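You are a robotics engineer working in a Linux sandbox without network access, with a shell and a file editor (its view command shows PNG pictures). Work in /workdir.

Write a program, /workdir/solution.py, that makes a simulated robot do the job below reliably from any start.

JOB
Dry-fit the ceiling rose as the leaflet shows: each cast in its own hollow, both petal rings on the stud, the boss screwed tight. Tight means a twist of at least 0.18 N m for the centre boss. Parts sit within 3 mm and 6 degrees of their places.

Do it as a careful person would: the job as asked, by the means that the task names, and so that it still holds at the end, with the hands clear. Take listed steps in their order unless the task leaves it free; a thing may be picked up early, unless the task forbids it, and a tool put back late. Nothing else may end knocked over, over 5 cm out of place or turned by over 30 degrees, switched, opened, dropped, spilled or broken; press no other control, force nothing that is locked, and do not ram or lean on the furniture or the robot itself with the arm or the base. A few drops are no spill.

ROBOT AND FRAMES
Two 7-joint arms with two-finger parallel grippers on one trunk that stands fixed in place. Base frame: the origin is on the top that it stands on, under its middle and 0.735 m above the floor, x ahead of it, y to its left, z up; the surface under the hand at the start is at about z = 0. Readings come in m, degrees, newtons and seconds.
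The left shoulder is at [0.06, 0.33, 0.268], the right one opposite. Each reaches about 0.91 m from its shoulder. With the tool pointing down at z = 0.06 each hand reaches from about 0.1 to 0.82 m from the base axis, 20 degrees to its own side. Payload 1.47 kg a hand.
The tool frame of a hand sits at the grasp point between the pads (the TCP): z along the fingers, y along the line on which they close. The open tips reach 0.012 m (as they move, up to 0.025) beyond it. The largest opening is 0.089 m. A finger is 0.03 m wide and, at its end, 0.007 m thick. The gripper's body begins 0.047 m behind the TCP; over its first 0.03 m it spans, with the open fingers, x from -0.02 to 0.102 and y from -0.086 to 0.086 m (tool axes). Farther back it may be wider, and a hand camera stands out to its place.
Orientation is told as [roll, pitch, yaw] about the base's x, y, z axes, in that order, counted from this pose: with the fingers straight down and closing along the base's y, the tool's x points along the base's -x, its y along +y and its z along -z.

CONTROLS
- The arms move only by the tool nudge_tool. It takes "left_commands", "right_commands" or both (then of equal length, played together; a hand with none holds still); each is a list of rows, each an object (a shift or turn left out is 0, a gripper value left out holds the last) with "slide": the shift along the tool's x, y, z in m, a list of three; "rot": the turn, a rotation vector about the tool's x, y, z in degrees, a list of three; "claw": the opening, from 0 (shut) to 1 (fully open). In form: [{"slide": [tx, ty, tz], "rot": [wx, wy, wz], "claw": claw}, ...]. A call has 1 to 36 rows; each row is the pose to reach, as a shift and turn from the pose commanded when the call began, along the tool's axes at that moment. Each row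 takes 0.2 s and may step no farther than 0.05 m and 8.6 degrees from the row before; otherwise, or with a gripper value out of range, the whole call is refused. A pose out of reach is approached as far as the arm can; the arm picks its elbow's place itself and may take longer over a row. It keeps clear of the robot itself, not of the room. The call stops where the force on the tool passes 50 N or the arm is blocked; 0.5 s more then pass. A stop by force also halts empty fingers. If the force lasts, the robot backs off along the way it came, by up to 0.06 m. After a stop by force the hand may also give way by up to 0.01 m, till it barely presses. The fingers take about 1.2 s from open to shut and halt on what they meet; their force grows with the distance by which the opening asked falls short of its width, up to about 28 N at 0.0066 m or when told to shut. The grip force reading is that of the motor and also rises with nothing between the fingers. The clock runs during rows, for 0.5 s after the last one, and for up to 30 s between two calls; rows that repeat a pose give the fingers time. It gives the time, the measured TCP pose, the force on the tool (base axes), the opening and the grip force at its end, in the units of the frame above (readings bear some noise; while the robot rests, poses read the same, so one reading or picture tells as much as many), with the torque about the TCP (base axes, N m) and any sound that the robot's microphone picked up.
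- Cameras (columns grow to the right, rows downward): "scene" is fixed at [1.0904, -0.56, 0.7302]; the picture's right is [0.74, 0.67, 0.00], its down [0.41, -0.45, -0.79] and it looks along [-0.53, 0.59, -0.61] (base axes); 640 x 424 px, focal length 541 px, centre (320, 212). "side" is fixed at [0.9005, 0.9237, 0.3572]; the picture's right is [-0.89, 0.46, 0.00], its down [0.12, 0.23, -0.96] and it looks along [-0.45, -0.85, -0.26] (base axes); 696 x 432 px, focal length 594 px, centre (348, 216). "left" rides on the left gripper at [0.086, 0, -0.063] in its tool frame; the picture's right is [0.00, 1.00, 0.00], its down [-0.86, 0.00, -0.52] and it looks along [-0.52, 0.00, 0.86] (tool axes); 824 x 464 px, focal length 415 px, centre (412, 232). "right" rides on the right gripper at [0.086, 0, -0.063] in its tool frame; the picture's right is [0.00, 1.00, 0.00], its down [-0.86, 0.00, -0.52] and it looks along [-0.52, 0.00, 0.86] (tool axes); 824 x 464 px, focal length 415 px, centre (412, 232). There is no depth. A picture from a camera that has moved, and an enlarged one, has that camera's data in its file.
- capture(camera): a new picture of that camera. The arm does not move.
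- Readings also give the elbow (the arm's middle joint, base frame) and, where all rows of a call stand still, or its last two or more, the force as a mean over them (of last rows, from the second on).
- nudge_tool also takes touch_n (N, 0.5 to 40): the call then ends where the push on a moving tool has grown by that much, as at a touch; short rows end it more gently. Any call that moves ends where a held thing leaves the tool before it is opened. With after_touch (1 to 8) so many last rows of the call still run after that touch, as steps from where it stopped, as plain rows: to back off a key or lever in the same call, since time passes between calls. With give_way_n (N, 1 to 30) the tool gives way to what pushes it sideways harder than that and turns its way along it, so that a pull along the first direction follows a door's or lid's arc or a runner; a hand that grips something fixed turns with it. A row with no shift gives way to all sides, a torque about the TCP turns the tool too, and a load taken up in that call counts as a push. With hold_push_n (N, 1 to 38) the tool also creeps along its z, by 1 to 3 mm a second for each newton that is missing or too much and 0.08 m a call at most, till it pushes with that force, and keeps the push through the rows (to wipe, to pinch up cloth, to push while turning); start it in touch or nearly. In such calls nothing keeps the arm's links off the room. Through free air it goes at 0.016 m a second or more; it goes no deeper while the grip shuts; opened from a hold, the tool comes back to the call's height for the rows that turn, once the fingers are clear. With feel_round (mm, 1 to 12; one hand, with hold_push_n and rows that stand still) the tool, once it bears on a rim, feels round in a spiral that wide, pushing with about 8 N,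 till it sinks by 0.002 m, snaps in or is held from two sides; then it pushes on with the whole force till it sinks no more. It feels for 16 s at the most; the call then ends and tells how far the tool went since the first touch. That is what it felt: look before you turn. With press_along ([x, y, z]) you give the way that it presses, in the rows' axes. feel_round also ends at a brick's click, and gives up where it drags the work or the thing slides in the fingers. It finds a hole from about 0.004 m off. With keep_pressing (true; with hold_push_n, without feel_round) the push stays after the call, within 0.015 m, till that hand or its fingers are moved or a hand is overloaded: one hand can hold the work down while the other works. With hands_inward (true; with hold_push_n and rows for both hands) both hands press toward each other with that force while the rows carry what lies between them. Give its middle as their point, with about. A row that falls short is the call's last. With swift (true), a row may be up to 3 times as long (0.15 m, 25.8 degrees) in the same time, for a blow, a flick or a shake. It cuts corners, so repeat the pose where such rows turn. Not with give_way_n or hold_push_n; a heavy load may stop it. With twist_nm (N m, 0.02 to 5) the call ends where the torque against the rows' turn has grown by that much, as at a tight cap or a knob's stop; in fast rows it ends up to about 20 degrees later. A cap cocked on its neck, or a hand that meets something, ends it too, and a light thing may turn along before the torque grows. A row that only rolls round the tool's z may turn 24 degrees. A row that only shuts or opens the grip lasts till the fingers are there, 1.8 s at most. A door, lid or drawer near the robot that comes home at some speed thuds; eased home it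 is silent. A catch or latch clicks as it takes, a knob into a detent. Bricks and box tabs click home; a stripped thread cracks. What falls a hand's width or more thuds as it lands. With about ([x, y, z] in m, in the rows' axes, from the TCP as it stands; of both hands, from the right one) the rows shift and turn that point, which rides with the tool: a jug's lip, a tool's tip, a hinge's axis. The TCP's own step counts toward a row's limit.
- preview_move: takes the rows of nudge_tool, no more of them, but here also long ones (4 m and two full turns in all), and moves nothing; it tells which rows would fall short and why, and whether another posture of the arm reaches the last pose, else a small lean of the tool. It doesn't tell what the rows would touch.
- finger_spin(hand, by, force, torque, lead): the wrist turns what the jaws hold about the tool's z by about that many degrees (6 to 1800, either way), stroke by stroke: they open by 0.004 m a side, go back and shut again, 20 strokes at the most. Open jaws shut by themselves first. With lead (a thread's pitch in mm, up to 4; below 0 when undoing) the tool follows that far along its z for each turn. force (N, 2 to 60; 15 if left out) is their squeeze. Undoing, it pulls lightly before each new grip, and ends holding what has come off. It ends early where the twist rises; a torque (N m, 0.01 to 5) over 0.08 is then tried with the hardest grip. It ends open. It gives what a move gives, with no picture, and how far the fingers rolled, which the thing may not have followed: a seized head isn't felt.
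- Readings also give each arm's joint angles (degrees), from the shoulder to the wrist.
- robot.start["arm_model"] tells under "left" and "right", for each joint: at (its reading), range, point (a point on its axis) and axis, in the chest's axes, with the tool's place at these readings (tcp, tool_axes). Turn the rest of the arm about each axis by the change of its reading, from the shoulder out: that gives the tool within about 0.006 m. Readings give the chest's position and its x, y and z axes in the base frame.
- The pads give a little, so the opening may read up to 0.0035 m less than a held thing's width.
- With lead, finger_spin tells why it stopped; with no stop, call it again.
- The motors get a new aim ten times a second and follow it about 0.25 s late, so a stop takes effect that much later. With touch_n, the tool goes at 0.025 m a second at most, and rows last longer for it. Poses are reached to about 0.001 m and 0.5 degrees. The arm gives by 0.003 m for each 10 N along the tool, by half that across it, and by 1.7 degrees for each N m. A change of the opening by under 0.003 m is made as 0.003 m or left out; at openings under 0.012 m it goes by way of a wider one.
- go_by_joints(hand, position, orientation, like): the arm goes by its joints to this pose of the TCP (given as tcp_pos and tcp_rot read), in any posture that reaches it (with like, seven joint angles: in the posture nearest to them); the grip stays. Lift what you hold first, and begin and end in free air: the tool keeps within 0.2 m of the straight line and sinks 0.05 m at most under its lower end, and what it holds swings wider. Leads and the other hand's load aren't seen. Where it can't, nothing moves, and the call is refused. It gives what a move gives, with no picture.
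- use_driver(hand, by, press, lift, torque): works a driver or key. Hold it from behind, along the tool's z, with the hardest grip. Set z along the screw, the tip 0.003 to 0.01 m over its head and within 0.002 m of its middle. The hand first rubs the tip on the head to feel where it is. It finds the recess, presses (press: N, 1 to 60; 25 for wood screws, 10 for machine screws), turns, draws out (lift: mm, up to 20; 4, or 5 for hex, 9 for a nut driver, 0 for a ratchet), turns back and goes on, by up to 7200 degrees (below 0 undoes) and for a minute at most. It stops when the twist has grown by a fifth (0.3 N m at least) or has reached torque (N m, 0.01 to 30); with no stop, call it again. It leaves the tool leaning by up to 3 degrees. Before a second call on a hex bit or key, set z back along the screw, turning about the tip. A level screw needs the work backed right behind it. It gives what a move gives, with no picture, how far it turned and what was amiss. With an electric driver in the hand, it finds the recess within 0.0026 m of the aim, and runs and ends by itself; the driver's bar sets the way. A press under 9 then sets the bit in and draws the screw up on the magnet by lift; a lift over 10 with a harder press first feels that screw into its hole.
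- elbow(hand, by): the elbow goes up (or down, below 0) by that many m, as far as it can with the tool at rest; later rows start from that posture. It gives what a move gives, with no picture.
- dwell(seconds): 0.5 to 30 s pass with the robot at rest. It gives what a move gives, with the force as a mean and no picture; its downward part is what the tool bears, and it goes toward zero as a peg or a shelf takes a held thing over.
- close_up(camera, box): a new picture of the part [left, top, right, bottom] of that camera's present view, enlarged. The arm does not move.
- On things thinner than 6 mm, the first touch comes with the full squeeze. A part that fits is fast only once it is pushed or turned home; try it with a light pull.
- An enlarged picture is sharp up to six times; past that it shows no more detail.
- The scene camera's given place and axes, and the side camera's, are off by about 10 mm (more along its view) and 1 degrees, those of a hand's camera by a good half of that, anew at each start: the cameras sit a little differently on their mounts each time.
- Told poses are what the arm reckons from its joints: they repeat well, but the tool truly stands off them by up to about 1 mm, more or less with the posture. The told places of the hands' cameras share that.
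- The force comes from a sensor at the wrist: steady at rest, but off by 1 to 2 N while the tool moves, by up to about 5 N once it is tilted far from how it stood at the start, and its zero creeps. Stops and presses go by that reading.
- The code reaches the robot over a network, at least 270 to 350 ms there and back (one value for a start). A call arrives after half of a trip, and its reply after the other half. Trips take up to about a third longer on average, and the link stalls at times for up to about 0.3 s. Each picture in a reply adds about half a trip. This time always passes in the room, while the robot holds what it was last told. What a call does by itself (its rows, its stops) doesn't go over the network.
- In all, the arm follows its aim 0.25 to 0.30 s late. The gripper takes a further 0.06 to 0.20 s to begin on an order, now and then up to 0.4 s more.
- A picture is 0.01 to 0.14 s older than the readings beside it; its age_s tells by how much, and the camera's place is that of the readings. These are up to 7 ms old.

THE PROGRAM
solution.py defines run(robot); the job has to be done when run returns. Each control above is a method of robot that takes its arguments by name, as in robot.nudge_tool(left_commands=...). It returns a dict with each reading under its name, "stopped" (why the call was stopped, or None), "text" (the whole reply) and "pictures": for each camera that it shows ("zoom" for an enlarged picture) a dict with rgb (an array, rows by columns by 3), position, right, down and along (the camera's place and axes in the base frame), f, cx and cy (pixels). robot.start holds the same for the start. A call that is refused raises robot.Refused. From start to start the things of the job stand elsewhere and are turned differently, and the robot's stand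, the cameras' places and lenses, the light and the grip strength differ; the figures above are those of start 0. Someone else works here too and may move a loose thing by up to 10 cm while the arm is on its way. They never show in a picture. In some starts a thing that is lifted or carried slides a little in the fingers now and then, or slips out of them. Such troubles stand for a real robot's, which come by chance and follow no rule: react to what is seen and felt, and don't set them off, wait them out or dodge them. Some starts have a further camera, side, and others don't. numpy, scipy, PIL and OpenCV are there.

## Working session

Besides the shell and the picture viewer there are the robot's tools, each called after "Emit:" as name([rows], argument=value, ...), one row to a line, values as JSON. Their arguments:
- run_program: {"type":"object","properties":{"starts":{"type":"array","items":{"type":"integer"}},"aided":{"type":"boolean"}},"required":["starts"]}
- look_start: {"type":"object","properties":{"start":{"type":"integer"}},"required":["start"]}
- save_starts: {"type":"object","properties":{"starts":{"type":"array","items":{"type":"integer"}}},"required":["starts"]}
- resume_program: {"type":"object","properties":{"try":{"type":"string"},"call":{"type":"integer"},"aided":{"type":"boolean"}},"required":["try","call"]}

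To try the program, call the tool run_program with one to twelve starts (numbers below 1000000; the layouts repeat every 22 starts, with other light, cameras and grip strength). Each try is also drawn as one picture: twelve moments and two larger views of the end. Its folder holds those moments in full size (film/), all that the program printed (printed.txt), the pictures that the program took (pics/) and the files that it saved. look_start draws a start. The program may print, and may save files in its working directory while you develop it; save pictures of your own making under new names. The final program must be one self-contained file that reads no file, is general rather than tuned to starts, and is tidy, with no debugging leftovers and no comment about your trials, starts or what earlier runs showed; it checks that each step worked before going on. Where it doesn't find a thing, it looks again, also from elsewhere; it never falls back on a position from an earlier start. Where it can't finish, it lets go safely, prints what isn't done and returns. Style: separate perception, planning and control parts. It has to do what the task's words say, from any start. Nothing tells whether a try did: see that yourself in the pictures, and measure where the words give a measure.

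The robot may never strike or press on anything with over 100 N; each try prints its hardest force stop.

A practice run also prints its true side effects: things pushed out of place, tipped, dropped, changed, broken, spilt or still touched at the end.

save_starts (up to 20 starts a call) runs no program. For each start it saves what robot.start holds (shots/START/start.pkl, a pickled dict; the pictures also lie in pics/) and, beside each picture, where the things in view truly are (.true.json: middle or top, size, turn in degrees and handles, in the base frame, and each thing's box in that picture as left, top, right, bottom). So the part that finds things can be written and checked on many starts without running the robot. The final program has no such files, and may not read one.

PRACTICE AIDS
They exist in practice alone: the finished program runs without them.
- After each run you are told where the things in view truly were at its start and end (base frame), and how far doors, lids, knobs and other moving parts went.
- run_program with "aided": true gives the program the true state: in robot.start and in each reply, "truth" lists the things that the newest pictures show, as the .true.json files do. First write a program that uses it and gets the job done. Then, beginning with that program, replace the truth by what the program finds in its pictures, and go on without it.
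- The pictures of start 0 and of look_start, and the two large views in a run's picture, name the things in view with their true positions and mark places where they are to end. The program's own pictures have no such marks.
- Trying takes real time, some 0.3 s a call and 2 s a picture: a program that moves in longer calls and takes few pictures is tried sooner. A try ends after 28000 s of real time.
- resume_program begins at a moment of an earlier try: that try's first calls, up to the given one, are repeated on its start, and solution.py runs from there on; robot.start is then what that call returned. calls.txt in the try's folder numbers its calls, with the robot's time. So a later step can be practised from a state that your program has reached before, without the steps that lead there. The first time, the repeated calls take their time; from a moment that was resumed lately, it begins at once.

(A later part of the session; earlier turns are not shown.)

```bash
cd /workdir && ls runs/039_start63/pics | tail -12 && cat runs/039_start63/pics/508_left.json && sed -n 1,400p src/k_job.py
```

```text
463_left.json
463_left.png
466_left.json
466_left.png
502_left.json
502_left.png
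504_left.json
504_left.png
506_left.json
506_left.png
508_left.json
508_left.png
{"position": [0.6653, -0.0585, 0.317], "right": [0.0019, -1.0, 0.0009], "down": [-0.8562, -0.0011, 0.5166], "along": [-0.5166, -0.0018, -0.8562], "f": 415.0, "cx": 412.0, "cy": 232.0, "age_s": 0.092}

# ======================================================================================
# The job
# ======================================================================================

TIGHT = 0.26  # N m, with a margin over the 0.18 that the boss needs
STROKE = 150
STUD_SEARCH = at_height(np.vstack([(0, 0), circle(1.6 * MM, 6), circle(3.1 * MM, 11)]), 0)


@dataclass
class Load:
    """A part in a hand, with its pose in the tool's frame."""
    hand: str
    part: Part
    width: float


class Job:
    def __init__(self, robot):
        self.hands = Hands(robot)
        self.bench = None
        self.active = None
        self.load = None
        self.unchecked = None
        self.failed_grips, self.refitted = [], []
        self.shunned = {hand: [] for hand in HANDS}
        self.searches = 0
        self.surveyed = self.tight = self.inspected = False

    def by_turns(self):
        """Both hands, first the one that is at work."""
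        return self.active, other_hand(self.active)

    def reach(self, hand):
        """What the arm can do once the other one, if it is at work, has made way."""
        bench, other = self.bench, other_hand(hand)
        other_joints = self.reach(other).parked() if self.active == other else self.hands.joints(other)
        if self.load and self.load.hand == other:
            bench = replace(bench, parts=[*bench.parts, self.carried()])
        return Reach(bench, hand, self.hands.joints(hand), other_joints, self.shunned[hand])

    def carried(self):
        """The load where it is now."""
        return Part(self.load.part.shape, self.hands.tool(self.load.hand) @ self.load.part.pose)

    def go(self, hand, goal):
        """Bring an arm to a posture through free air."""
        if self.active == other_hand(hand):
            self.go(self.active, self.reach(self.active).parked())
        self.active, barred = hand, []
        held = self.load.part if self.load and self.load.hand == hand else None
        for _ in range(4):
            path = Router(self.reach(hand), self.hands.opening(hand), held).route(goal, barred)
            if path is None:
                break
            for joints in path:
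                start = self.hands.joints(hand)
                try:
                    stop = self.hands.go(hand, joints)
                except Hitch:
                    barred.append((start, joints))
                    break
                self.check_load()
                if stop:
                    raise Hitch(f"the {hand} arm was stopped: {stop}")
            else:
                return
        self.shunned[hand].append(goal)
        raise Hitch(f"the {hand} arm found no way")

    def look_from(self, hand, postures):
        """A view from the first of these postures that the arm gets to, or None."""
        for joints in postures[:3]:
            try:
                self.go(hand, joints)
                return self.hands.look(hand)
            except Hitch:
                continue
        return None

    def views_from(self, postures, count):
        """So many views, each from the best of the postures after the views before it; by either hand."""
        views = []
        for hand in self.by_turns():
            while len(views) < count and (view := self.look_from(hand, postures(self.reach(hand), views))):
                views.append(view)
        return views

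    def calibrate(self, hand):
        """Learn the hand camera's true mount, and the plate's place, from views of the plate."""
        tried, sights = [], []
        while len(sights) < 4 and len(tried) < 8:
            view = self.look_from(hand, plate_views(self.reach(hand), tried))
            if view is None:
                break
            tried.append(view)
            fit = find_plate(view, self.bench.plate, 0.06)
            if fit is not None:
                sights.append((view, fit))
        if len(sights) < 3:
            raise Hitch(f"the {hand} camera did not get to see the plate")
        self.hands.mount_error[hand], self.bench.plate = calibrate_camera(sights)
        for view in tried:
            view.pose = view.told @ self.hands.mount_error[hand]
        return tried

    def first_look(self):
        """The bench roughly, and the view, from the first camera that shows the plate."""
        for camera in ("scene", "scene", "side", *HANDS):
            with contextlib.suppress(Hitch):
                view = self.hands.look(camera)
                if bench := first_impression(view):
                    return bench, view
        raise Hitch("the plate is not to be seen")

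    def get_bearings(self):
        """Find the fixtures, calibrate both hands' cameras and list the parts."""
        bench, overview = self.first_look()
        self.bench, rough_plate = bench, bench.plate
        first = min(HANDS, key=lambda hand: np.linalg.norm(self.hands.tool(hand)[:2, 3] - bench.plate[:2, 3]))
        views = self.calibrate(first)
        correction = bench.plate @ inverse(rough_plate)
        overview.pose, bench.leaflet = correction @ overview.pose, correction @ bench.leaflet
        bench.mat, bench.doubt = find_mat(views, bench.plate), 0.02
        facing = self.look_from(first, leaflet_views(self.reach(first)))
        bench.leaflet = find_leaflet([*views, facing or overview], bench.mat)
        bench.doubt = 0.003
        self.survey(0.06, views + self.calibrate(other_hand(first)))
        self.surveyed = True

    def survey(self, border, views=()):
        """Look over the mat and a border round it, and list the loose parts anew.
        While some are missing, look closer at the white spots that remain."""
        bench, views = self.bench, list(views)
        reaches = [self.reach(hand) for hand in self.by_turns()]
        for hand, joints in plan_survey(reaches, survey_points(bench, border), [view.pose for view in views]):
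            views += filter(None, [self.look_from(hand, [joints])])
        bench.mat = find_mat(views, bench.plate)
        bench.parts = [part for part in bench.parts if bench.over_plate(part.middle)]
        spots = [spot for spot in notice_parts(bench, views) if not bench.over_plate(spot.place)]
        for _ in range(5):
            left_over = unexplained(bench, spots)
            log('SURVEY', len(bench.trusted()), len(bench.parts), [(spot.place[:2].round(2).tolist(), round(float(spot.sharpness), 2)) for spot in left_over[:3]])
            if not left_over or len(bench.trusted()) == PART_COUNT:
                break
            place = left_over[0].place
            self.look_round(place)
            spots = [spot for spot in spots if np.linalg.norm(spot.place - place) > 0.03]

    def inspect_plate(self):
        return review_plate(self.bench, self.views_from(plate_views, 3), self.tight)

    def check_casts(self, shape):
        """Before going on to the next kind, see that each cast of this one sits true in its hollow.
        One that doesn't counts as loose again, so it will be fitted anew."""
        views = self.inspect_plate()
        self.unchecked = None
        for part in self.bench.seated():
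            if part.shape is shape and self.refitted.count((shape, part.seat)) < 2:
                if (pose := (spun if shape.is_round else cocked)(part, views)) is not None:
                    print(f"A {shape.name} does not sit true.")
                    self.refitted.append((shape, part.seat))
                    part.pose, part.seat = pose, None

    def look_round(self, place):
        """Look at a place from several sides, and list the parts there anew."""
        bench = self.bench
        self.hands.set_opening(self.active, FULL_OPENING)
        if bench.over_plate(place):
            self.inspect_plate()
        else:
            views = self.views_from(lambda reach, earlier: spot_views(reach, place, earlier), 2)
            bench.parts = [part for part in bench.parts
                           if part.seat is not None or np.linalg.norm(part.middle - place) > 0.03]
            notice_parts(bench, views)
            if stray := find_stray(bench, views, place):
                bench.parts.append(stray)

    def search(self, shape):
        """Look again for a kind of part that is missing or seems out of reach, each time more widely."""
        self.searches += 1
        log('SEARCH', shape.name, self.searches)
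        if self.searches % 2:
            for part in self.bench.loose(shape):
                if part.score < 0.6 or not self.bench.lacks(shape):
                    self.look_round(part.middle)
            self.inspect_plate()
        else:
            self.survey(min(0.04 * self.searches, 0.24))

    def choose(self, shape, view):
        """A part of this kind, and how to pick it and where to take it; first of all one in the view."""
        bench = self.bench

        def rank(part):
            failures = sum(np.linalg.norm(tool[:3, 3] - part.middle) < 0.04 for tool in self.failed_grips)
            belief = part.score * odds_of(part.pose) ** 3
            return part.sighting is not view, failures > 1, not bench.over_plate(part.middle), -belief

        parts = sorted(bench.loose(shape), key=rank)[:len(bench.free_seats(shape)) + self.searches // 2]
        transfers = Transfers(bench, [self.reach(hand) for hand in HANDS], self.failed_grips)
        for planner, part in itertools.product((transfers.to_seat, transfers.to_mat, transfers.to_other_hand), parts):
            if plan := planner(part):
                return part, *plan
        return None

    def line_up(self, shape):
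        """Bring a hand over a part, till the plan from a close look at it begins where the hand is.
        Return that plan, or None if a part is missing or out of reach."""
        hands, bench, view = self.hands, self.bench, None
        for _ in range(8):
            if bench.lacks(shape) or not (plan := self.choose(shape, view)):
                break
            part, pick, drop = plan
            log('PLAN', shape.name, part.middle, 'tilt %.0f sc %.2f' % (tilt_of(part.pose), part.score), pick.hand, 'tilts %.0f %.0f' % (tool_tilt(pick.tool(part)), tool_tilt(drop.pose @ pick.grip)), 'seat', drop.seat, 'open %.3f' % pick.opening)
            hands.set_opening(pick.hand, pick.opening)
            lined_up = close_poses(backed(pick.tool(part), APPROACH), hands.tool(pick.hand), 0.012, 9)
            if lined_up and part.sighting is view:
                return part, pick, drop
            self.go(pick.hand, pick.joints)
            view = hands.look(pick.hand)
            seen = refit(bench, part, [view])
            log('SEEN', seen.middle - part.middle, 'tilt %.1f sc %.2f' % (tilt_of(seen.pose), seen.score)); mark(view, seen)
            bench.parts = bench.others(part) + [seen] * bool(seen.score > 0.5)
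            notice_parts(bench, [view])
            if not any(other.sighting is view for other in bench.loose(shape)):
                self.look_round(part.middle)
        return None

    def grasp(self, part, pick):
        """Come in along the fingers and close them on the part."""
        hands, hand, tool = self.hands, pick.hand, pick.tool(part)
        self.failed_grips.append(tool)
        start = backed(tool, APPROACH)
        stop = hands.move(hand, [start, tool], touch_n=5)
        view = hands.look(hand)
        expected = Part(part.shape, inverse(view.tool) @ part.pose)
        seen = sight_held(expected, view, (2, 2, 0.3, 1, 1, 4))
        log('BETWEEN', tw(expected.pose, seen.pose), 'sc %.2f' % seen.score, 'arrival', view.tool[:3, 3] - tool[:3, 3]); mark(None, Part(part.shape, view.tool @ seen.pose))
        if stop or seen.score < 0.45 or np.linalg.norm(seen.middle - expected.middle) > 3.5 * MM:
            hands.move(hand, [start])
            raise Hitch(f"the {part.shape.name} was not between the fingers", part.middle)
        hands.shut(hand)
        if not hands.holds(hand, pick.width):
            hands.set_opening(hand, pick.opening)
            hands.move(hand, [start])
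            raise Hitch(f"the fingers missed the {part.shape.name}", part.middle)
        self.bench.parts = self.bench.others(part)
        self.failed_grips.pop()
        # The closing fingers centre the part and square it.
        held = Part(part.shape, inverse(pick.grip))
        offset = apply(inverse(view.tool) @ tool, held.middle[None])[0] - held.middle
        self.load = Load(hand, Part(part.shape, shifted(held.pose, offset * (1, 0, 1))), pick.width)

    def pick_up(self, part, pick):
        self.grasp(part, pick)
        stop = self.hands.shift(pick.hand, LIFT * EZ, touch_n=15)
        self.check_load()
        if stop:
            self.hands.move(pick.hand, [pick.tool(part)])
            self.let_go()
            raise Hitch(f"the {part.shape.name} would not come up", part.middle)

    def check_load(self):
        load = self.load
        if load and not self.hands.holds(load.hand, load.width):
            self.load = None
            raise Hitch(f"the {load.part.shape.name} slipped out of the fingers", self.hands.tool(load.hand)[:3, 3])

    def withdraw(self, load):
        self.hands.set_opening(load.hand, load.width + RELEASE_SPARE)
        self.hands.move(load.hand, [backed(self.hands.aim(load.hand), APPROACH)])

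    def let_go(self):
        load, self.load = self.load, None
        self.withdraw(load)

    def sight_load(self):
        """Learn how the load lies in the fingers; return the view."""
        view = self.hands.look(self.load.hand)
        held = sight_held(self.load.part, view)
        log('HOVER held', tw(self.load.part.pose, held.pose), '%.2f' % held.score); mark(view, Part(held.shape, view.tool @ held.pose))
        if held.score < 0.4:
            raise Hitch(f"the {held.shape.name} has slid in the fingers")
        self.load.part = held
        return view

    def hand_over(self, drop):
        """Turn the load right side up: hold it out, take it with the other hand and set it down."""
        hands, given = self.hands, self.load
        self.go(given.hand, drop.joints)
        self.sight_load()
        self.active = drop.take.hand
        hands.set_opening(drop.take.hand, drop.take.opening)
        self.go(drop.take.hand, drop.take.joints)
        self.grasp(self.carried(), drop.take)
        self.withdraw(given)
        self.active = given.hand
        self.put_aside()

    def put_on_mat(self, drop):
        hands, hand, held = self.hands, self.load.hand, self.load.part
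        self.go(hand, drop.joints)
        goal = drop.pose @ inverse(held.pose)
        if not hands.move(hand, [shifted(goal, 12 * MM * EZ)], touch_n=4):
            hands.move(hand, [goal], MM, touch_n=4)
        self.let_go()
        self.look_round(apply(drop.pose, held.shape.middle[None])[0])

    def aim(self, drop):
        """The tool's pose that seats its load, from a look at both load and plate."""
        bench = self.bench
        plate = sight_plate(bench, self.sight_load(), [self.carried()])
        log('HOVER plate', None if plate is None else tw(bench.plate, plate))
        if plate is None:
            raise Hitch("the plate is not where it was", bench.plate[:3, 3])
        goal = plate @ inverse(bench.plate) @ drop.pose @ inverse(self.load.part.pose)
        drop.pose = levelled(plate, PLATE_TOP) @ inverse(bench.plate) @ drop.pose
        bench.move_plate(plate)
        return goal

    def lower_into_seat(self, drop):
        """Bring the load down into its hollow or onto the stud, if need be by feel."""
        hands, hand, shape = self.hands, self.load.hand, self.load.part.shape
        self.go(hand, drop.joints)
        goal, entry = self.aim(drop), entry_depth(shape)
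        goal = INJECT(goal)

        def short():
            self.check_load()
            return hands.tool(hand)[2, 3] - goal[2, 3]

        offsets, push = (STUD_SEARCH, 7) if on_stud(shape) else (STUD_SEARCH[:1], 4)
        for offset in offsets:
            raised = shifted(hands.aim(hand), max(0, entry + 3 * MM - short()) * EZ)
            hands.move(hand, [raised, shifted(goal, offset + (entry + 3 * MM) * EZ)])
            hands.move(hand, [shifted(goal, offset - 3 * MM * EZ)], max(MM, entry / 25), touch_n=push)
            log('DOWN short %.1f' % (short() * 1000), 'lateral', (hands.tool(hand)[:3, 3] - goal[:3, 3]) @ goal[:3, :2] * 1000)
            if short() < entry - 2.5 * MM:
                break
        for radius in (0.8 * MM, 1.5 * MM, 2.2 * MM):
            if 2 * MM < short() < entry + 2.5 * MM:
                hands.rub_round(hand, radius)
                log('FELT short %.1f' % (short() * 1000), 'lateral', (hands.tool(hand)[:3, 3] - goal[:3, 3]) @ goal[:3, :2] * 1000)
        if short() > 3.5 * MM:
            raise Hitch(f"the {shape.name} would not go home")

    def seen_home(self, part):
        """Whether the hand's camera, over a part that it has just left, shows it in its seat."""
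        views = tied_to_plate(self.bench, [self.hands.look(self.active)], [part])
        return bool(views) and sits_home(self.bench, part, views, in_shade=True)

    def put_in_seat(self, drop):
        shape = self.load.part.shape
        self.lower_into_seat(drop)
        self.let_go()
        part = Part(shape, drop.pose, seat=drop.seat)
        if not self.seen_home(part):
            raise Hitch(f"the {shape.name} is not seen in its seat", part.middle)
        self.bench.parts.append(part)
        self.unchecked = None if on_stud(shape) else shape

    def tighten(self):
        """Screw the boss down in strokes that keep the wrist near the middle of its range."""
        hands, bench = self.hands, self.bench
        boss = next(part for part in bench.seated() if part.shape is BOSS)
        postures = {hand: screwing_posture(self.reach(hand), boss.pose) for hand in self.by_turns()}
        hand = max(postures, key=lambda hand: postures[hand][1])
        self.go(hand, postures[hand][0])
        hands.set_opening(hand, 2 * BOSS.high[0] + GRIP_SPARE)
        plate = sight_plate(bench, hands.look(hand))
        if plate is None:
            raise Hitch("the plate is not where it was", bench.plate[:3, 3])
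        offset = (plate @ inverse(bench.plate) @ boss.pose)[:3, 3] - boss.pose[:3, 3]
        bench.move_plate(plate)

        def round_boss():
            return shifted(screwing_pose(boss.pose, yaw_of(hands.aim(hand)) + 180), offset[2] * EZ)

        stop = hands.move(hand, [backed(round_boss(), APPROACH), round_boss()], touch_n=5)
        lowest = bench.seat_pose(BOSS, 0)[2, 3] - THREAD_TURNS * THREAD_PITCH
        for _ in range(2 * THREAD_TURNS * 360 // STROKE):
            if stop:
                break
            hands.wind_back(hand, STROKE / 2)
            hands.move(hand, [round_boss()])
            degrees, stop = hands.spin(hand, STROKE, TIGHT)
            boss.pose[2, 3] = max(boss.pose[2, 3] - degrees / 360 * THREAD_PITCH, lowest)
            log('SPIN', degrees, stop)
        hands.move(hand, [backed(hands.aim(hand), APPROACH)])
        if not stop or "torque" not in stop:
            raise Hitch("the boss would not get tight", boss.middle)
        boss.pose[2, 3] = lowest
        if not self.seen_home(boss):
            raise Hitch("the boss is not seen down on the rings", boss.middle)
        self.tight = True

    def transfer(self, part, pick, drop):
```

```bash
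cd /workdir && cat > dev/endmontage.py <<'EOF'
import glob, sys, json, numpy as np, cv2
run = sys.argv[1]
tiles = []
for d in sorted(glob.glob(f'runs/{run}_start*')):
    pics = sorted(glob.glob(d + '/pics/*.png'), key=lambda p: int(p.split('/')[-1].split('_')[0]))
    p = pics[-1]
    im = cv2.imread(p)
    hsv = cv2.cvtColor(im, cv2.COLOR_BGR2HSV)
    b = im.astype(int)
    m = ((b[..., 0] - b[..., 2]) > 8).astype(np.uint8)
    m = cv2.morphologyEx(m, cv2.MORPH_OPEN, np.ones((3, 3)))
    m = cv2.morphologyEx(m, cv2.MORPH_CLOSE, np.ones((31, 31)))
    n, lab, st, cen = cv2.connectedComponentsWithStats(m)
    ks = [k for k in range(1, n) if st[k, 4] > 5000]
    k = min(ks, key=lambda k: np.hypot(cen[k][0] - 412, cen[k][1] - 232)) if ks else None
    cx, cy = (cen[k] if k else (412, 232))
    x0, y0 = int(np.clip(cx - 210, 0, 824 - 420)), int(np.clip(cy - 190, 0, 464 - 380))
    t = im[y0:y0 + 380, x0:x0 + 420].copy()
    cv2.putText(t, d.split('start')[1], (5, 20), 0, 0.7, (0, 255, 255), 2)
    tiles.append(t)
while len(tiles) % 4: tiles.append(np.zeros_like(tiles[0]))
cv2.imwrite(f'view/end_{run}.png', np.vstack([np.hstack(tiles[i:i + 4]) for i in range(0, len(tiles), 4)]))
EOF
python dev/endmontage.py 039
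```

```text
(no output)
```

View /workdir/view/end_039.png

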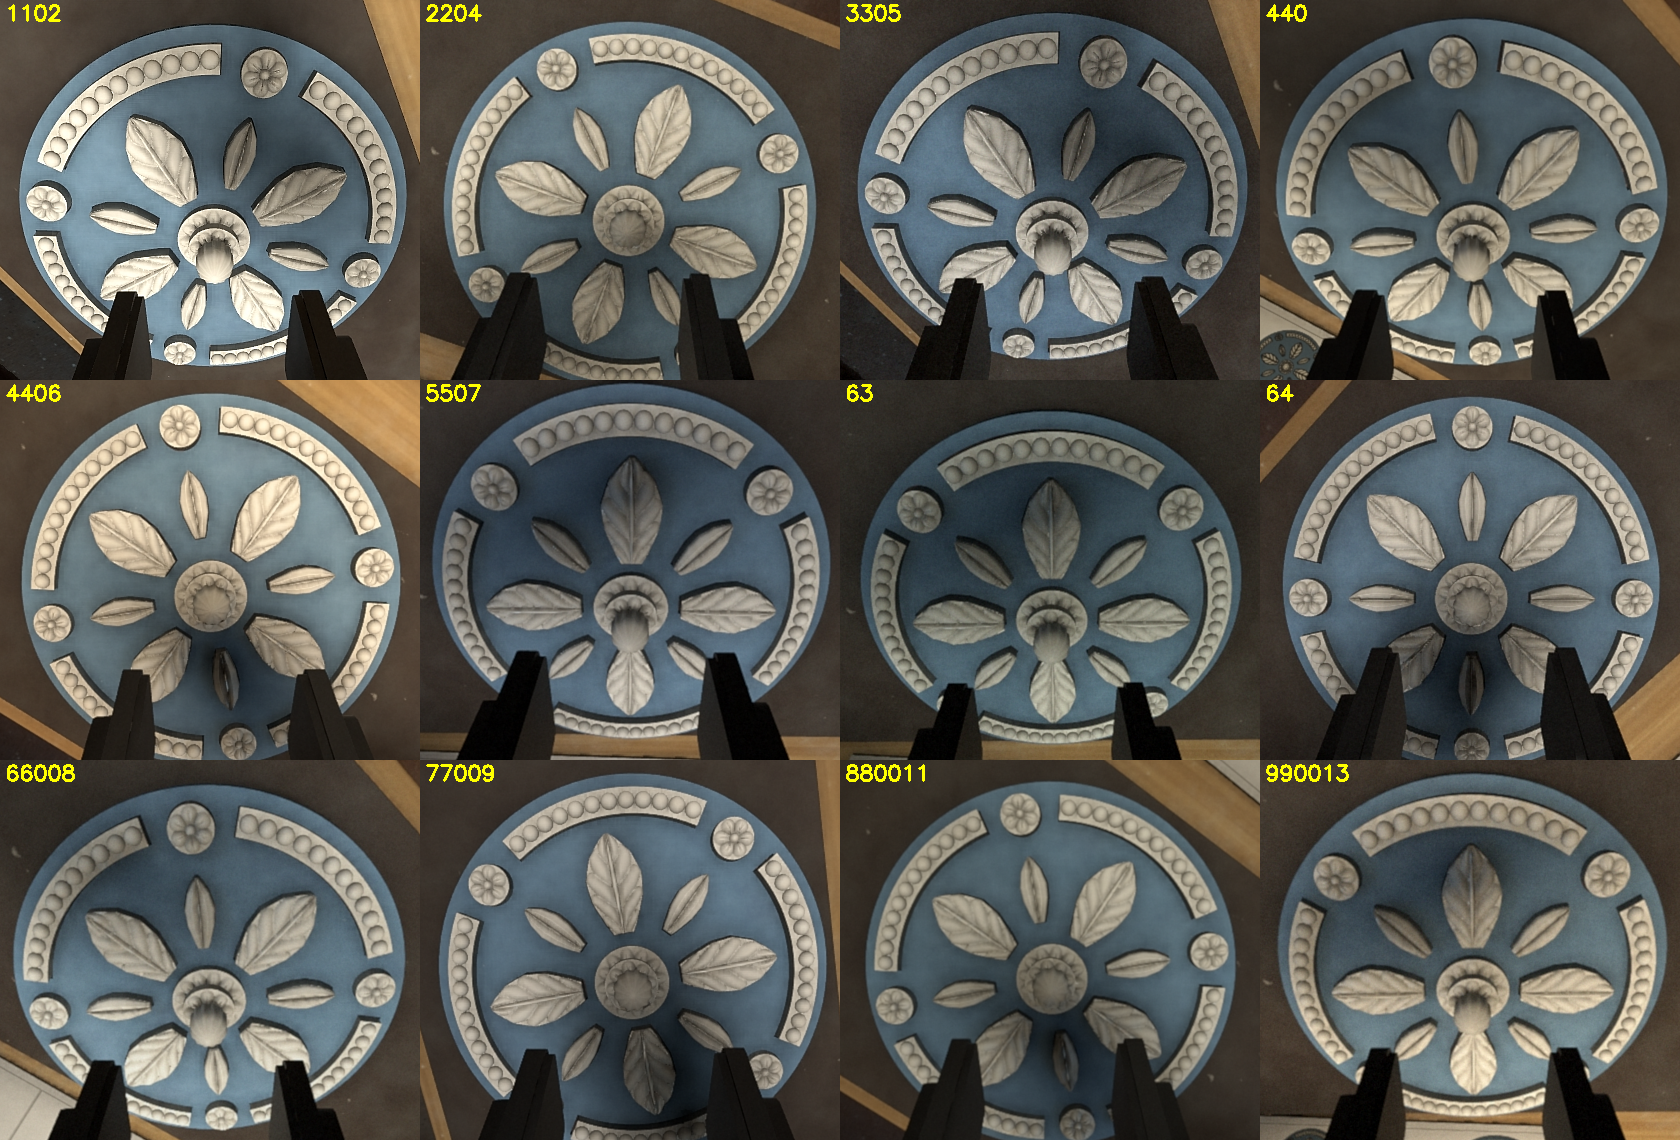

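Emit:
run_program(starts=[110023,132047,154076,176100,198124,220147,242170,264193,286216,308241], aided=false)

```text
start 110023: the program ran to its end; ended at 846 s after 396 calls; force stops 0; side effects: none; picture: runs/040_start110023/film.png
truly, at the start (base frame, m): broad leaf cast middle [0.6, 0.165, 0.019], turned -177.0 degrees; slim leaf cast middle [0.585, 0.298, 0.019], turned 8.0 degrees; flower cast middle [0.672, -0.482, 0.019], turned 55.0 degrees; beaded border cast middle [0.677, -0.358, 0.019], turned 5.0 degrees; broad leaf cast middle [0.6, 0.24, 0.019], turned 176.0 degrees; slim leaf cast middle [0.613, 0.404, 0.016], turned 40.0 degrees; flower cast middle [0.48, -0.496, 0.019], turned -66.0 degrees; beaded border cast middle [0.601, -0.338, 0.019], turned 172.0 degrees; broad leaf cast middle [0.49, 0.165, 0.019], turned 178.0 degrees; slim leaf cast middle [0.5, 0.302, 0.019], turned -176.0 degrees; flower cast middle [0.332, -0.477, 0.019], turned 10.0 degrees; beaded border cast middle [0.479, -0.335, 0.019], turned -179.0 degrees; broad leaf cast middle [0.505, 0.229, 0.019], turned 7.0 degrees; slim leaf cast middle [0.534, 0.359, 0.019], turned -132.0 degrees; flower cast middle [0.382, -0.487, 0.019], turned -103.0 degrees; beaded border cast middle [0.323, -0.329, 0.019], turned -70.0 degrees
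truly, at the end (base frame, m): broad leaf cast middle [0.49, 0.018, 0.031], turned 90.0 degrees; slim leaf cast middle [0.542, -0.008, 0.031], turned 45.0 degrees; flower cast middle [0.398, 0.034, 0.031], turned 76.0 degrees; beaded border cast middle [0.491, 0.066, 0.031], turned 90.0 degrees; broad leaf cast middle [0.414, -0.058, 0.031], turned 180.0 degrees; slim leaf cast middle [0.541, -0.11, 0.031], turned -45.0 degrees; flower cast middle [0.583, 0.034, 0.031], turned -75.0 degrees; beaded border cast middle [0.365, -0.06, 0.031], turned 180.0 degrees; broad leaf cast middle [0.49, -0.136, 0.031], turned -90.0 degrees; slim leaf cast middle [0.438, -0.007, 0.031], turned 135.0 degrees; flower cast middle [0.397, -0.153, 0.031], turned 107.0 degrees; beaded border cast middle [0.491, -0.185, 0.031], turned -90.0 degrees; broad leaf cast middle [0.565, -0.058, 0.031], turned 0.0 degrees; slim leaf cast middle [0.438, -0.11, 0.031], turned -136.0 degrees; flower cast middle [0.583, -0.151, 0.031], turned -104.0 degrees; beaded border cast middle [0.615, -0.06, 0.031], turned 0.0 degrees
Done: the rose is fitted and the boss is tight.

start 132047: the program ran to its end; ended at 893 s after 409 calls; force stops 0; side effects: none; picture: runs/040_start132047/film.png
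truly, at the start (base frame, m): broad leaf cast middle [0.6, 0.165, 0.019], turned -177.0 degrees; slim leaf cast middle [0.6, 0.302, 0.019], turned 177.0 degrees; flower cast middle [0.534, -0.52, 0.015], turned 61.0 degrees; beaded border cast middle [0.615, -0.335, 0.019], turned -178.0 degrees; broad leaf cast middle [0.6, 0.24, 0.019], turned 176.0 degrees; slim leaf cast middle [0.648, 0.356, 0.019], turned 120.0 degrees; flower cast middle [0.328, -0.452, 0.019], turned 6.0 degrees; beaded border cast middle [0.547, -0.335, 0.019], turned 179.0 degrees; broad leaf cast middle [0.49, 0.165, 0.019], turned 178.0 degrees; slim leaf cast middle [0.5, 0.302, 0.019], turned -176.0 degrees; flower cast middle [0.427, -0.474, 0.019], turned -12.0 degrees; beaded border cast middle [0.479, -0.335, 0.019], turned -179.0 degrees; broad leaf cast middle [0.49, 0.24, 0.019], turned -175.0 degrees; slim leaf cast middle [0.409, 0.403, 0.016], turned 72.0 degrees; flower cast middle [0.35, -0.353, 0.019], turned -151.0 degrees; beaded border cast middle [0.41, -0.352, 0.019], turned -177.0 degrees
truly, at the end (base frame, m): broad leaf cast middle [0.567, -0.06, 0.031], turned 0.0 degrees; slim leaf cast middle [0.438, -0.007, 0.031], turned 135.0 degrees; flower cast middle [0.581, 0.033, 0.031], turned 162.0 degrees; beaded border cast middle [0.364, -0.06, 0.031], turned 180.0 degrees; broad leaf cast middle [0.49, 0.017, 0.031], turned 90.0 degrees; slim leaf cast middle [0.542, -0.008, 0.031], turned 45.0 degrees; flower cast middle [0.398, -0.152, 0.031], turned -72.0 degrees; beaded border cast middle [0.489, 0.066, 0.031], turned 90.0 degrees; broad leaf cast middle [0.413, -0.06, 0.031], turned 180.0 degrees; slim leaf cast middle [0.438, -0.112, 0.031], turned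 -135.0 degrees; flower cast middle [0.582, -0.153, 0.031], turned 16.0 degrees; beaded border cast middle [0.491, -0.185, 0.031], turned -90.0 degrees; broad leaf cast middle [0.489, -0.136, 0.031], turned -90.0 degrees; slim leaf cast middle [0.541, -0.111, 0.031], turned -44.0 degrees; flower cast middle [0.397, 0.034, 0.031], turned -43.0 degrees; beaded border cast middle [0.615, -0.061, 0.031], turned 0.0 degrees
Hitch: the slim leaf was not between the fingers
Done: the rose is fitted and the boss is tight.

start 154076: the program ran to its end; ended at 880 s after 399 calls; force stops 0; side effects: none; picture: runs/040_start154076/film.png
truly, at the start (base frame, m): broad leaf cast middle [0.6, 0.165, 0.019], turned -177.0 degrees; slim leaf cast middle [0.6, 0.302, 0.019], turned 177.0 degrees; flower cast middle [0.651, -0.519, 0.015], turned -63.0 degrees; beaded border cast middle [0.641, -0.392, 0.019], turned 14.0 degrees; broad leaf cast middle [0.6, 0.24, 0.019], turned 176.0 degrees; slim leaf cast middle [0.672, 0.398, 0.018], turned -90.0 degrees; flower cast middle [0.578, -0.449, 0.019], turned 179.0 degrees; beaded border cast middle [0.547, -0.335, 0.019], turned 179.0 degrees; broad leaf cast middle [0.49, 0.165, 0.019], turned 178.0 degrees; slim leaf cast middle [0.5, 0.302, 0.019], turned -176.0 degrees; flower cast middle [0.448, -0.467, 0.019], turned -50.0 degrees; beaded border cast middle [0.328, -0.363, 0.019], turned -167.0 degrees; broad leaf cast middle [0.49, 0.24, 0.019], turned -175.0 degrees; slim leaf cast middle [0.331, 0.4, 0.017], turned -74.0 degrees; flower cast middle [0.383, -0.52, 0.015], turned -167.0 degrees; beaded border cast middle [0.411, -0.335, 0.019], turned 178.0 degrees
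truly, at the end (base frame, m): broad leaf cast middle [0.49, -0.136, 0.031], turned -90.0 degrees; slim leaf cast middle [0.542, -0.008, 0.031], turned 44.0 degrees; flower cast middle [0.397, 0.033, 0.031], turned -164.0 degrees; beaded border cast middle [0.615, -0.06, 0.031], turned 0.0 degrees; broad leaf cast middle [0.49, 0.016, 0.031], turned 90.0 degrees; slim leaf cast middle [0.543, -0.111, 0.031], turned -45.0 degrees; flower cast middle [0.582, -0.152, 0.031], turned -164.0 degrees; beaded border cast middle [0.49, -0.185, 0.031], turned -90.0 degrees; broad leaf cast middle [0.566, -0.059, 0.031], turned 0.0 degrees; slim leaf cast middle [0.439, -0.008, 0.031], turned 135.0 degrees; flower cast middle [0.398, -0.152, 0.031], turned -16.0 degrees; beaded border cast middle [0.49, 0.065, 0.031], turned 90.0 degrees; broad leaf cast middle [0.414, -0.059, 0.031], turned -180.0 degrees; slim leaf cast middle [0.438, -0.111, 0.031], turned -135.0 degrees; flower cast middle [0.582, 0.033, 0.031], turned -75.0 degrees; beaded border cast middle [0.365, -0.061, 0.031], turned -180.0 degrees
Hitch: the flower was not between the fingers
Done: the rose is fitted and the boss is tight.

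start 176100: the program ran to its end; ended at 898 s after 412 calls; force stops 0; side effects: none; picture: runs/040_start176100/film.png
truly, at the start (base frame, m): broad leaf cast middle [0.6, 0.165, 0.019], turned -177.0 degrees; slim leaf cast middle [0.6, 0.302, 0.019], turned 177.0 degrees; flower cast middle [0.602, -0.474, 0.019], turned 158.0 degrees; beaded border cast middle [0.615, -0.335, 0.019], turned -178.0 degrees; broad leaf cast middle [0.6, 0.24, 0.019], turned 176.0 degrees; slim leaf cast middle [0.577, 0.383, 0.019], turned -108.0 degrees; flower cast middle [0.437, -0.443, 0.019], turned -173.0 degrees; beaded border cast middle [0.547, -0.335, 0.019], turned 179.0 degrees; broad leaf cast middle [0.49, 0.165, 0.019], turned 178.0 degrees; slim leaf cast middle [0.5, 0.302, 0.019], turned -176.0 degrees; flower cast middle [0.343, -0.272, 0.019], turned 24.0 degrees; beaded border cast middle [0.479, -0.335, 0.019], turned -179.0 degrees; broad leaf cast middle [0.49, 0.24, 0.019], turned -175.0 degrees; slim leaf cast middle [0.297, 0.295, 0.01], turned -62.0 degrees; flower cast middle [0.322, -0.491, 0.019], turned 147.0 degrees; beaded border cast middle [0.327, -0.394, 0.019], turned -107.0 degrees
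truly, at the end (base frame, m): broad leaf cast middle [0.414, -0.06, 0.031], turned -180.0 degrees; slim leaf cast middle [0.439, -0.008, 0.031], turned 135.0 degrees; flower cast middle [0.398, -0.152, 0.031], turned 165.0 degrees; beaded border cast middle [0.365, -0.06, 0.031], turned 180.0 degrees; broad leaf cast middle [0.49, 0.017, 0.031], turned 90.0 degrees; slim leaf cast middle [0.541, -0.111, 0.031], turned -46.0 degrees; flower cast middle [0.398, 0.032, 0.031], turned 15.0 degrees; beaded border cast middle [0.489, 0.065, 0.031], turned 90.0 degrees; broad leaf cast middle [0.491, -0.136, 0.031], turned -90.0 degrees; slim leaf cast middle [0.542, -0.008, 0.031], turned 45.0 degrees; flower cast middle [0.583, -0.153, 0.031], turned 14.0 degrees; beaded border cast middle [0.616, -0.06, 0.031], turned 0.0 degrees; broad leaf cast middle [0.567, -0.06, 0.031], turned 0.0 degrees; slim leaf cast middle [0.439, -0.112, 0.031], turned -135.0 degrees; flower cast middle [0.583, 0.033, 0.031], turned -137.0 degrees; beaded border cast middle [0.49, -0.185, 0.031], turned -90.0 degrees
Done: the rose is fitted and the boss is tight.

start 198124: the program ran to its end; ended at 983 s after 443 calls; force stops 0; side effects: none; picture: runs/040_start198124/film.png
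truly, at the start (base frame, m): broad leaf cast middle [0.6, 0.165, 0.019], turned -177.0 degrees; slim leaf cast middle [0.6, 0.302, 0.019], turned 177.0 degrees; flower cast middle [0.642, -0.493, 0.019], turned 105.0 degrees; beaded border cast middle [0.615, -0.334, 0.019], turned -178.0 degrees; broad leaf cast middle [0.6, 0.24, 0.019], turned 176.0 degrees; slim leaf cast middle [0.679, 0.235, 0.019], turned -78.0 degrees; flower cast middle [0.416, -0.457, 0.019], turned 138.0 degrees; beaded border cast middle [0.547, -0.335, 0.019], turned 179.0 degrees; broad leaf cast middle [0.49, 0.165, 0.019], turned 178.0 degrees; slim leaf cast middle [0.5, 0.302, 0.019], turned -176.0 degrees; flower cast middle [0.575, -0.457, 0.019], turned -171.0 degrees; beaded border cast middle [0.479, -0.335, 0.019], turned -179.0 degrees; broad leaf cast middle [0.49, 0.24, 0.019], turned -175.0 degrees; slim leaf cast middle [0.311, 0.397, 0.011], turned -149.0 degrees; flower cast middle [0.347, -0.485, 0.019], turned 114.0 degrees; beaded border cast middle [0.339, -0.349, 0.019], turned 93.0 degrees
truly, at the end (base frame, m): broad leaf cast middle [0.49, 0.017, 0.031], turned 90.0 degrees; slim leaf cast middle [0.438, -0.008, 0.031], turned 135.0 degrees; flower cast middle [0.584, -0.153, 0.031], turned -165.0 degrees; beaded border cast middle [0.49, 0.066, 0.031], turned 90.0 degrees; broad leaf cast middle [0.414, -0.06, 0.031], turned -180.0 degrees; slim leaf cast middle [0.439, -0.112, 0.031], turned -135.0 degrees; flower cast middle [0.583, 0.033, 0.031], turned 167.0 degrees; beaded border cast middle [0.616, -0.059, 0.031], turned 0.0 degrees; broad leaf cast middle [0.567, -0.06, 0.031], turned 0.0 degrees; slim leaf cast middle [0.543, -0.008, 0.031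], turned 45.0 degrees; flower cast middle [0.398, -0.152, 0.031], turned 165.0 degrees; beaded border cast middle [0.491, -0.185, 0.031], turned -90.0 degrees; broad leaf cast middle [0.491, -0.136, 0.031], turned -90.0 degrees; slim leaf cast middle [0.542, -0.112, 0.031], turned -44.0 degrees; flower cast middle [0.398, 0.032, 0.031], turned 16.0 degrees; beaded border cast middle [0.365, -0.061, 0.031], turned 180.0 degrees
Hitch: the broad leaf slipped out of the fingers
Hitch: the slim leaf would not go home
Hitch: the beaded border was not between the fingers
Done: the rose is fitted and the boss is tight.

start 220147: the program ran to its end; ended at 971 s after 450 calls; force stops 0; side effects: none; picture: runs/040_start220147/film.png
truly, at the start (base frame, m): broad leaf cast middle [0.6, 0.165, 0.019], turned -177.0 degrees; slim leaf cast middle [0.6, 0.302, 0.019], turned 177.0 degrees; flower cast middle [0.473, -0.448, 0.019], turned 89.0 degrees; beaded border cast middle [0.623, -0.484, 0.019], turned -162.0 degrees; broad leaf cast middle [0.6, 0.24, 0.019], turned 176.0 degrees; slim leaf cast middle [0.407, 0.331, 0.019], turned -146.0 degrees; flower cast middle [0.418, -0.458, 0.019], turned 14.0 degrees; beaded border cast middle [0.601, -0.339, 0.019], turned -110.0 degrees; broad leaf cast middle [0.49, 0.165, 0.019], turned 178.0 degrees; slim leaf cast middle [0.5, 0.302, 0.019], turned -176.0 degrees; flower cast middle [0.355, -0.316, 0.019], turned -51.0 degrees; beaded border cast middle [0.479, -0.335, 0.019], turned -179.0 degrees; broad leaf cast middle [0.49, 0.24, 0.019], turned -175.0 degrees; slim leaf cast middle [0.666, 0.316, 0.019], turned 57.0 degrees; flower cast middle [0.332, -0.476, 0.019], turned -167.0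 degrees; beaded border cast middle [0.418, -0.323, 0.019], turned 177.0 degrees
truly, at the end (base frame, m): broad leaf cast middle [0.567, -0.06, 0.031], turned 0.0 degrees; slim leaf cast middle [0.439, -0.008, 0.031], turned 135.0 degrees; flower cast middle [0.584, -0.153, 0.031], turned 136.0 degrees; beaded border cast middle [0.489, -0.185, 0.031], turned -90.0 degrees; broad leaf cast middle [0.414, -0.06, 0.031], turned -180.0 degrees; slim leaf cast middle [0.439, -0.111, 0.031], turned -135.0 degrees; flower cast middle [0.398, 0.033, 0.031], turned 16.0 degrees; beaded border cast middle [0.615, -0.061, 0.031], turned 0.0 degrees; broad leaf cast middle [0.49, -0.137, 0.031], turned -90.0 degrees; slim leaf cast middle [0.542, -0.007, 0.031], turned 45.0 degrees; flower cast middle [0.583, 0.032, 0.031], turned 45.0 degrees; beaded border cast middle [0.365, -0.06, 0.031], turned 180.0 degrees; broad leaf cast middle [0.491, 0.017, 0.031], turned 90.0 degrees; slim leaf cast middle [0.542, -0.111, 0.031], turned -45.0 degrees; flower cast middle [0.398, -0.153, 0.031], turned 165.0 degrees; beaded border cast middle [0.49, 0.066, 0.031], turned 90.0 degrees
Hitch: the flower would not go home
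Hitch: the beaded border would not go home
Done: the rose is fitted and the boss is tight.

start 242170: the program ran to its end; ended at 1581 s after 723 calls; force stops 0; side effects: none; picture: runs/040_start242170/film.png
truly, at the start (base frame, m): broad leaf cast middle [0.6, 0.165, 0.019], turned -177.0 degrees; slim leaf cast middle [0.6, 0.302, 0.019], turned 177.0 degrees; flower cast middle [0.668, -0.491, 0.019], turned 115.0 degrees; beaded border cast middle [0.615, -0.334, 0.019], turned -178.0 degrees; broad leaf cast middle [0.6, 0.24, 0.019], turned 176.0 degrees; slim leaf cast middle [0.343, 0.34, 0.019], turned 15.0 degrees; flower cast middle [0.581, -0.464, 0.019], turned -17.0 degrees; beaded border cast middle [0.547, -0.335, 0.019], turned 179.0 degrees; broad leaf cast middle [0.49, 0.165, 0.019], turned 178.0 degrees; slim leaf cast middle [0.5, 0.302, 0.019], turned -176.0 degrees; flower cast middle [0.33, -0.334, 0.019], turned 125.0 degrees; beaded border cast middle [0.479, -0.335, 0.019], turned -179.0 degrees; broad leaf cast middle [0.47, 0.236, 0.019], turned -153.0 degrees; slim leaf cast middle [0.661, 0.358, 0.019], turned -108.0 degrees; flower cast middle [0.33, -0.486, 0.019], turned 179.0 degrees; beaded border cast middle [0.345, -0.415, 0.019], turned 76.0 degrees
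truly, at the end (base frame, m): broad leaf cast middle [0.491, 0.017, 0.031], turned 90.0 degrees; slim leaf cast middle [0.542, -0.008, 0.031], turned 45.0 degrees; flower cast middle [0.397, -0.153, 0.031], turned 46.0 degrees; beaded border cast middle [0.615, -0.06, 0.031], turned 0.0 degrees; broad leaf cast middle [0.414, -0.059, 0.031], turned 180.0 degrees; slim leaf cast middle [0.439, -0.111, 0.031], turned -135.0 degrees; flower cast middle [0.583, 0.033, 0.031], turned -15.0 degrees; beaded border cast middle [0.49, -0.185, 0.031], turned -90.0 degrees; broad leaf cast middle [0.49, -0.136, 0.031], turned -90.0 degrees; slim leaf cast middle [0.439, -0.007, 0.031], turned 134.0 degrees; flower cast middle [0.583, -0.152, 0.031], turned -165.0 degrees; beaded border cast middle [0.49, 0.066, 0.031], turned 90.0 degrees; broad leaf cast middle [0.566, -0.06, 0.031], turned 0.0 degrees; slim leaf cast middle [0.542, -0.111, 0.031], turned -46.0 degrees; flower cast middle [0.398, 0.033, 0.031], turned -43.0 degrees; beaded border cast middle [0.365, -0.059, 0.031], turned -180.0 degrees
Hitch: the broad leaf slipped out of the fingers
Hitch: the broad leaf slipped out of the fingers
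Hitch: the broad leaf was not between the fingers
A flower does not sit true.
Hitch: the beaded border would not go home
Hitch: the beaded border would not go home
Done: the rose is fitted and the boss is tight.

start 264193: the program ran to its end; ended at 921 s after 417 calls; force stops 0; side effects: none; picture: runs/040_start264193/film.png
truly, at the start (base frame, m): broad leaf cast middle [0.6, 0.165, 0.019], turned -177.0 degrees; slim leaf cast middle [0.6, 0.302, 0.019], turned 177.0 degrees; flower cast middle [0.678, -0.478, 0.019], turned 80.0 degrees; beaded border cast middle [0.665, -0.355, 0.019], turned -21.0 degrees; broad leaf cast middle [0.6, 0.24, 0.019], turned 176.0 degrees; slim leaf cast middle [0.527, 0.39, 0.019], turned 58.0 degrees; flower cast middle [0.479, -0.459, 0.019], turned 160.0 degrees; beaded border cast middle [0.547, -0.335, 0.019], turned 179.0 degrees; broad leaf cast middle [0.49, 0.165, 0.019], turned 178.0 degrees; slim leaf cast middle [0.5, 0.302, 0.019], turned -176.0 degrees; flower cast middle [0.342, -0.337, 0.019], turned -172.0 degrees; beaded border cast middle [0.479, -0.335, 0.019], turned -179.0 degrees; broad leaf cast middle [0.48, 0.23, 0.019], turned -169.0 degrees; slim leaf cast middle [0.404, 0.402, 0.016], turned 124.0 degrees; flower cast middle [0.328, -0.466, 0.019], turned -115.0 degrees; beaded border cast middle [0.411, -0.335, 0.019], turned 178.0 degrees
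truly, at the end (base frame, m): broad leaf cast middle [0.415, -0.06, 0.031], turned 180.0 degrees; slim leaf cast middle [0.439, -0.008, 0.031], turned 135.0 degrees; flower cast middle [0.398, 0.033, 0.031], turned -169.0 degrees; beaded border cast middle [0.615, -0.06, 0.031], turned 0.0 degrees; broad leaf cast middle [0.491, 0.016, 0.031], turned 90.0 degrees; slim leaf cast middle [0.542, -0.111, 0.031], turned -45.0 degrees; flower cast middle [0.582, 0.033, 0.031], turned -76.0 degrees; beaded border cast middle [0.491, 0.065, 0.031], turned 90.0 degrees; broad leaf cast middle [0.567, -0.06, 0.031], turned 0.0 degrees; slim leaf cast middle [0.543, -0.008, 0.031], turned 45.0 degrees; flower cast middle [0.398, -0.152, 0.031], turned -75.0 degrees; beaded border cast middle [0.365, -0.061, 0.031], turned 180.0 degrees; broad leaf cast middle [0.49, -0.137, 0.031], turned -90.0 degrees; slim leaf cast middle [0.439, -0.112, 0.031], turned -136.0 degrees; flower cast middle [0.583, -0.154, 0.031], turned -167.0 degrees; beaded border cast middle [0.491, -0.185, 0.031], turned -90.0 degrees
Hitch: the slim leaf would not go home
Done: the rose is fitted and the boss is tight.

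start 286216: the program ran to its end; ended at 948 s after 420 calls; force stops 0; side effects: none; picture: runs/040_start286216/film.png
truly, at the start (base frame, m): broad leaf cast middle [0.609, 0.137, 0.019], turned -174.0 degrees; slim leaf cast middle [0.6, 0.302, 0.019], turned 177.0 degrees; flower cast middle [0.573, -0.481, 0.019], turned -145.0 degrees; beaded border cast middle [0.615, -0.335, 0.019], turned -178.0 degrees; broad leaf cast middle [0.6, 0.24, 0.019], turned 176.0 degrees; slim leaf cast middle [0.613, 0.374, 0.019], turned 133.0 degrees; flower cast middle [0.668, -0.364, 0.019], turned 1.0 degrees; beaded border cast middle [0.547, -0.335, 0.019], turned 179.0 degrees; broad leaf cast middle [0.49, 0.165, 0.019], turned 178.0 degrees; slim leaf cast middle [0.526, 0.3, 0.019], turned 168.0 degrees; flower cast middle [0.36, -0.45, 0.019], turned 40.0 degrees; beaded border cast middle [0.479, -0.335, 0.019], turned -179.0 degrees; broad leaf cast middle [0.49, 0.24, 0.019], turned -175.0 degrees; slim leaf cast middle [0.443, 0.38, 0.019], turned 127.0 degrees; flower cast middle [0.687, -0.495, 0.016], turned 15.0 degrees; beaded border cast middle [0.329, -0.357, 0.019], turned -90.0 degrees
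truly, at the end (base frame, m): broad leaf cast middle [0.49, -0.136, 0.031], turned -90.0 degrees; slim leaf cast middle [0.438, -0.112, 0.031], turned -135.0 degrees; flower cast middle [0.583, -0.152, 0.031], turned -105.0 degrees; beaded border cast middle [0.49, -0.185, 0.031], turned -90.0 degrees; broad leaf cast middle [0.414, -0.06, 0.031], turned -180.0 degrees; slim leaf cast middle [0.543, -0.009, 0.031], turned 45.0 degrees; flower cast middle [0.582, 0.033, 0.031], turned 105.0 degrees; beaded border cast middle [0.365, -0.06, 0.031], turned 180.0 degrees; broad leaf cast middle [0.567, -0.06, 0.031], turned 0.0 degrees; slim leaf cast middle [0.543, -0.112, 0.031], turned -46.0 degrees; flower cast middle [0.398, -0.152, 0.031], turned 105.0 degrees; beaded border cast middle [0.616, -0.061, 0.031], turned 0.0 degrees; broad leaf cast middle [0.49, 0.016, 0.031], turned 90.0 degrees; slim leaf cast middle [0.439, -0.008, 0.031], turned 135.0 degrees; flower cast middle [0.398, 0.032, 0.031], turned 135.0 degrees; beaded border cast middle [0.491, 0.066, 0.031], turned 90.0 degrees
Hitch: the slim leaf would not go home
Done: the rose is fitted and the boss is tight.

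start 308241: the program ran to its end; ended at 906 s after 417 calls; force stops 0; side effects: none; picture: runs/040_start308241/film.png
truly, at the start (base frame, m): broad leaf cast middle [0.6, 0.165, 0.019], turned -177.0 degrees; slim leaf cast middle [0.6, 0.302, 0.019], turned 177.0 degrees; flower cast middle [0.56, -0.444, 0.019], turned -16.0 degrees; beaded border cast middle [0.615, -0.334, 0.019], turned -178.0 degrees; broad leaf cast middle [0.6, 0.24, 0.019], turned 176.0 degrees; slim leaf cast middle [0.552, 0.355, 0.019], turned 117.0 degrees; flower cast middle [0.336, -0.471, 0.019], turned 126.0 degrees; beaded border cast middle [0.547, -0.335, 0.019], turned 179.0 degrees; broad leaf cast middle [0.49, 0.165, 0.019], turned 178.0 degrees; slim leaf cast middle [0.5, 0.302, 0.019], turned -176.0 degrees; flower cast middle [0.688, -0.423, 0.015], turned -13.0 degrees; beaded border cast middle [0.479, -0.335, 0.019], turned -179.0 degrees; broad leaf cast middle [0.49, 0.24, 0.019], turned -175.0 degrees; slim leaf cast middle [0.426, 0.376, 0.019], turned -111.0 degrees; flower cast middle [0.55, -0.518, 0.015], turned -167.0 degrees; beaded border cast middle [0.411, -0.335, 0.019], turned 178.0 degrees
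truly, at the end (base frame, m): broad leaf cast middle [0.567, -0.059, 0.031], turned 0.0 degrees; slim leaf cast middle [0.542, -0.111, 0.031], turned -46.0 degrees; flower cast middle [0.583, 0.033, 0.031], turned 105.0 degrees; beaded border cast middle [0.49, 0.066, 0.031], turned 90.0 degrees; broad leaf cast middle [0.49, 0.017, 0.031], turned 90.0 degrees; slim leaf cast middle [0.439, -0.112, 0.031], turned -135.0 degrees; flower cast middle [0.583, -0.153, 0.031], turned 135.0 degrees; beaded border cast middle [0.491, -0.185, 0.031], turned -90.0 degrees; broad leaf cast middle [0.415, -0.06, 0.031], turned 180.0 degrees; slim leaf cast middle [0.542, -0.007, 0.031], turned 45.0 degrees; flower cast middle [0.398, 0.034, 0.031], turned 76.0 degrees; beaded border cast middle [0.365, -0.06, 0.031], turned 180.0 degrees; broad leaf cast middle [0.49, -0.136, 0.031], turned -90.0 degrees; slim leaf cast middle [0.438, -0.008, 0.031], turned 135.0 degrees; flower cast middle [0.398, -0.151, 0.031], turned 164.0 degrees; beaded border cast middle [0.615, -0.06, 0.031], turned 0.0 degrees
Hitch: the flower would not go home
Done: the rose is fitted and the boss is tight.
```

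```bash
cd /workdir && python dev/endmontage.py 040 && cmp runs/040_start242170/solution.py solution.py && grep -nE "open\(|truth|import |log\(|mark\(|INJECT" solution.py
```

```text
7:import contextlib
8:import functools
9:import itertools
10:from dataclasses import dataclass, field, replace
12:import cv2
13:import numpy as np
14:from scipy.optimize import least_squares
15:from scipy.sparse.csgraph import dijkstra
16:from scipy.spatial.transform import Rotation
449:        return np.log(tinted(self.colours(self.project(points)[0]), None) + 12)
795:    white = np.log(tinted(view.levels[0], None) + 12)
1110:    here, plaster_warmth, plate_warmth = (np.log((colour[..., 0] + 12) / (colour[..., 2] + 12))
```

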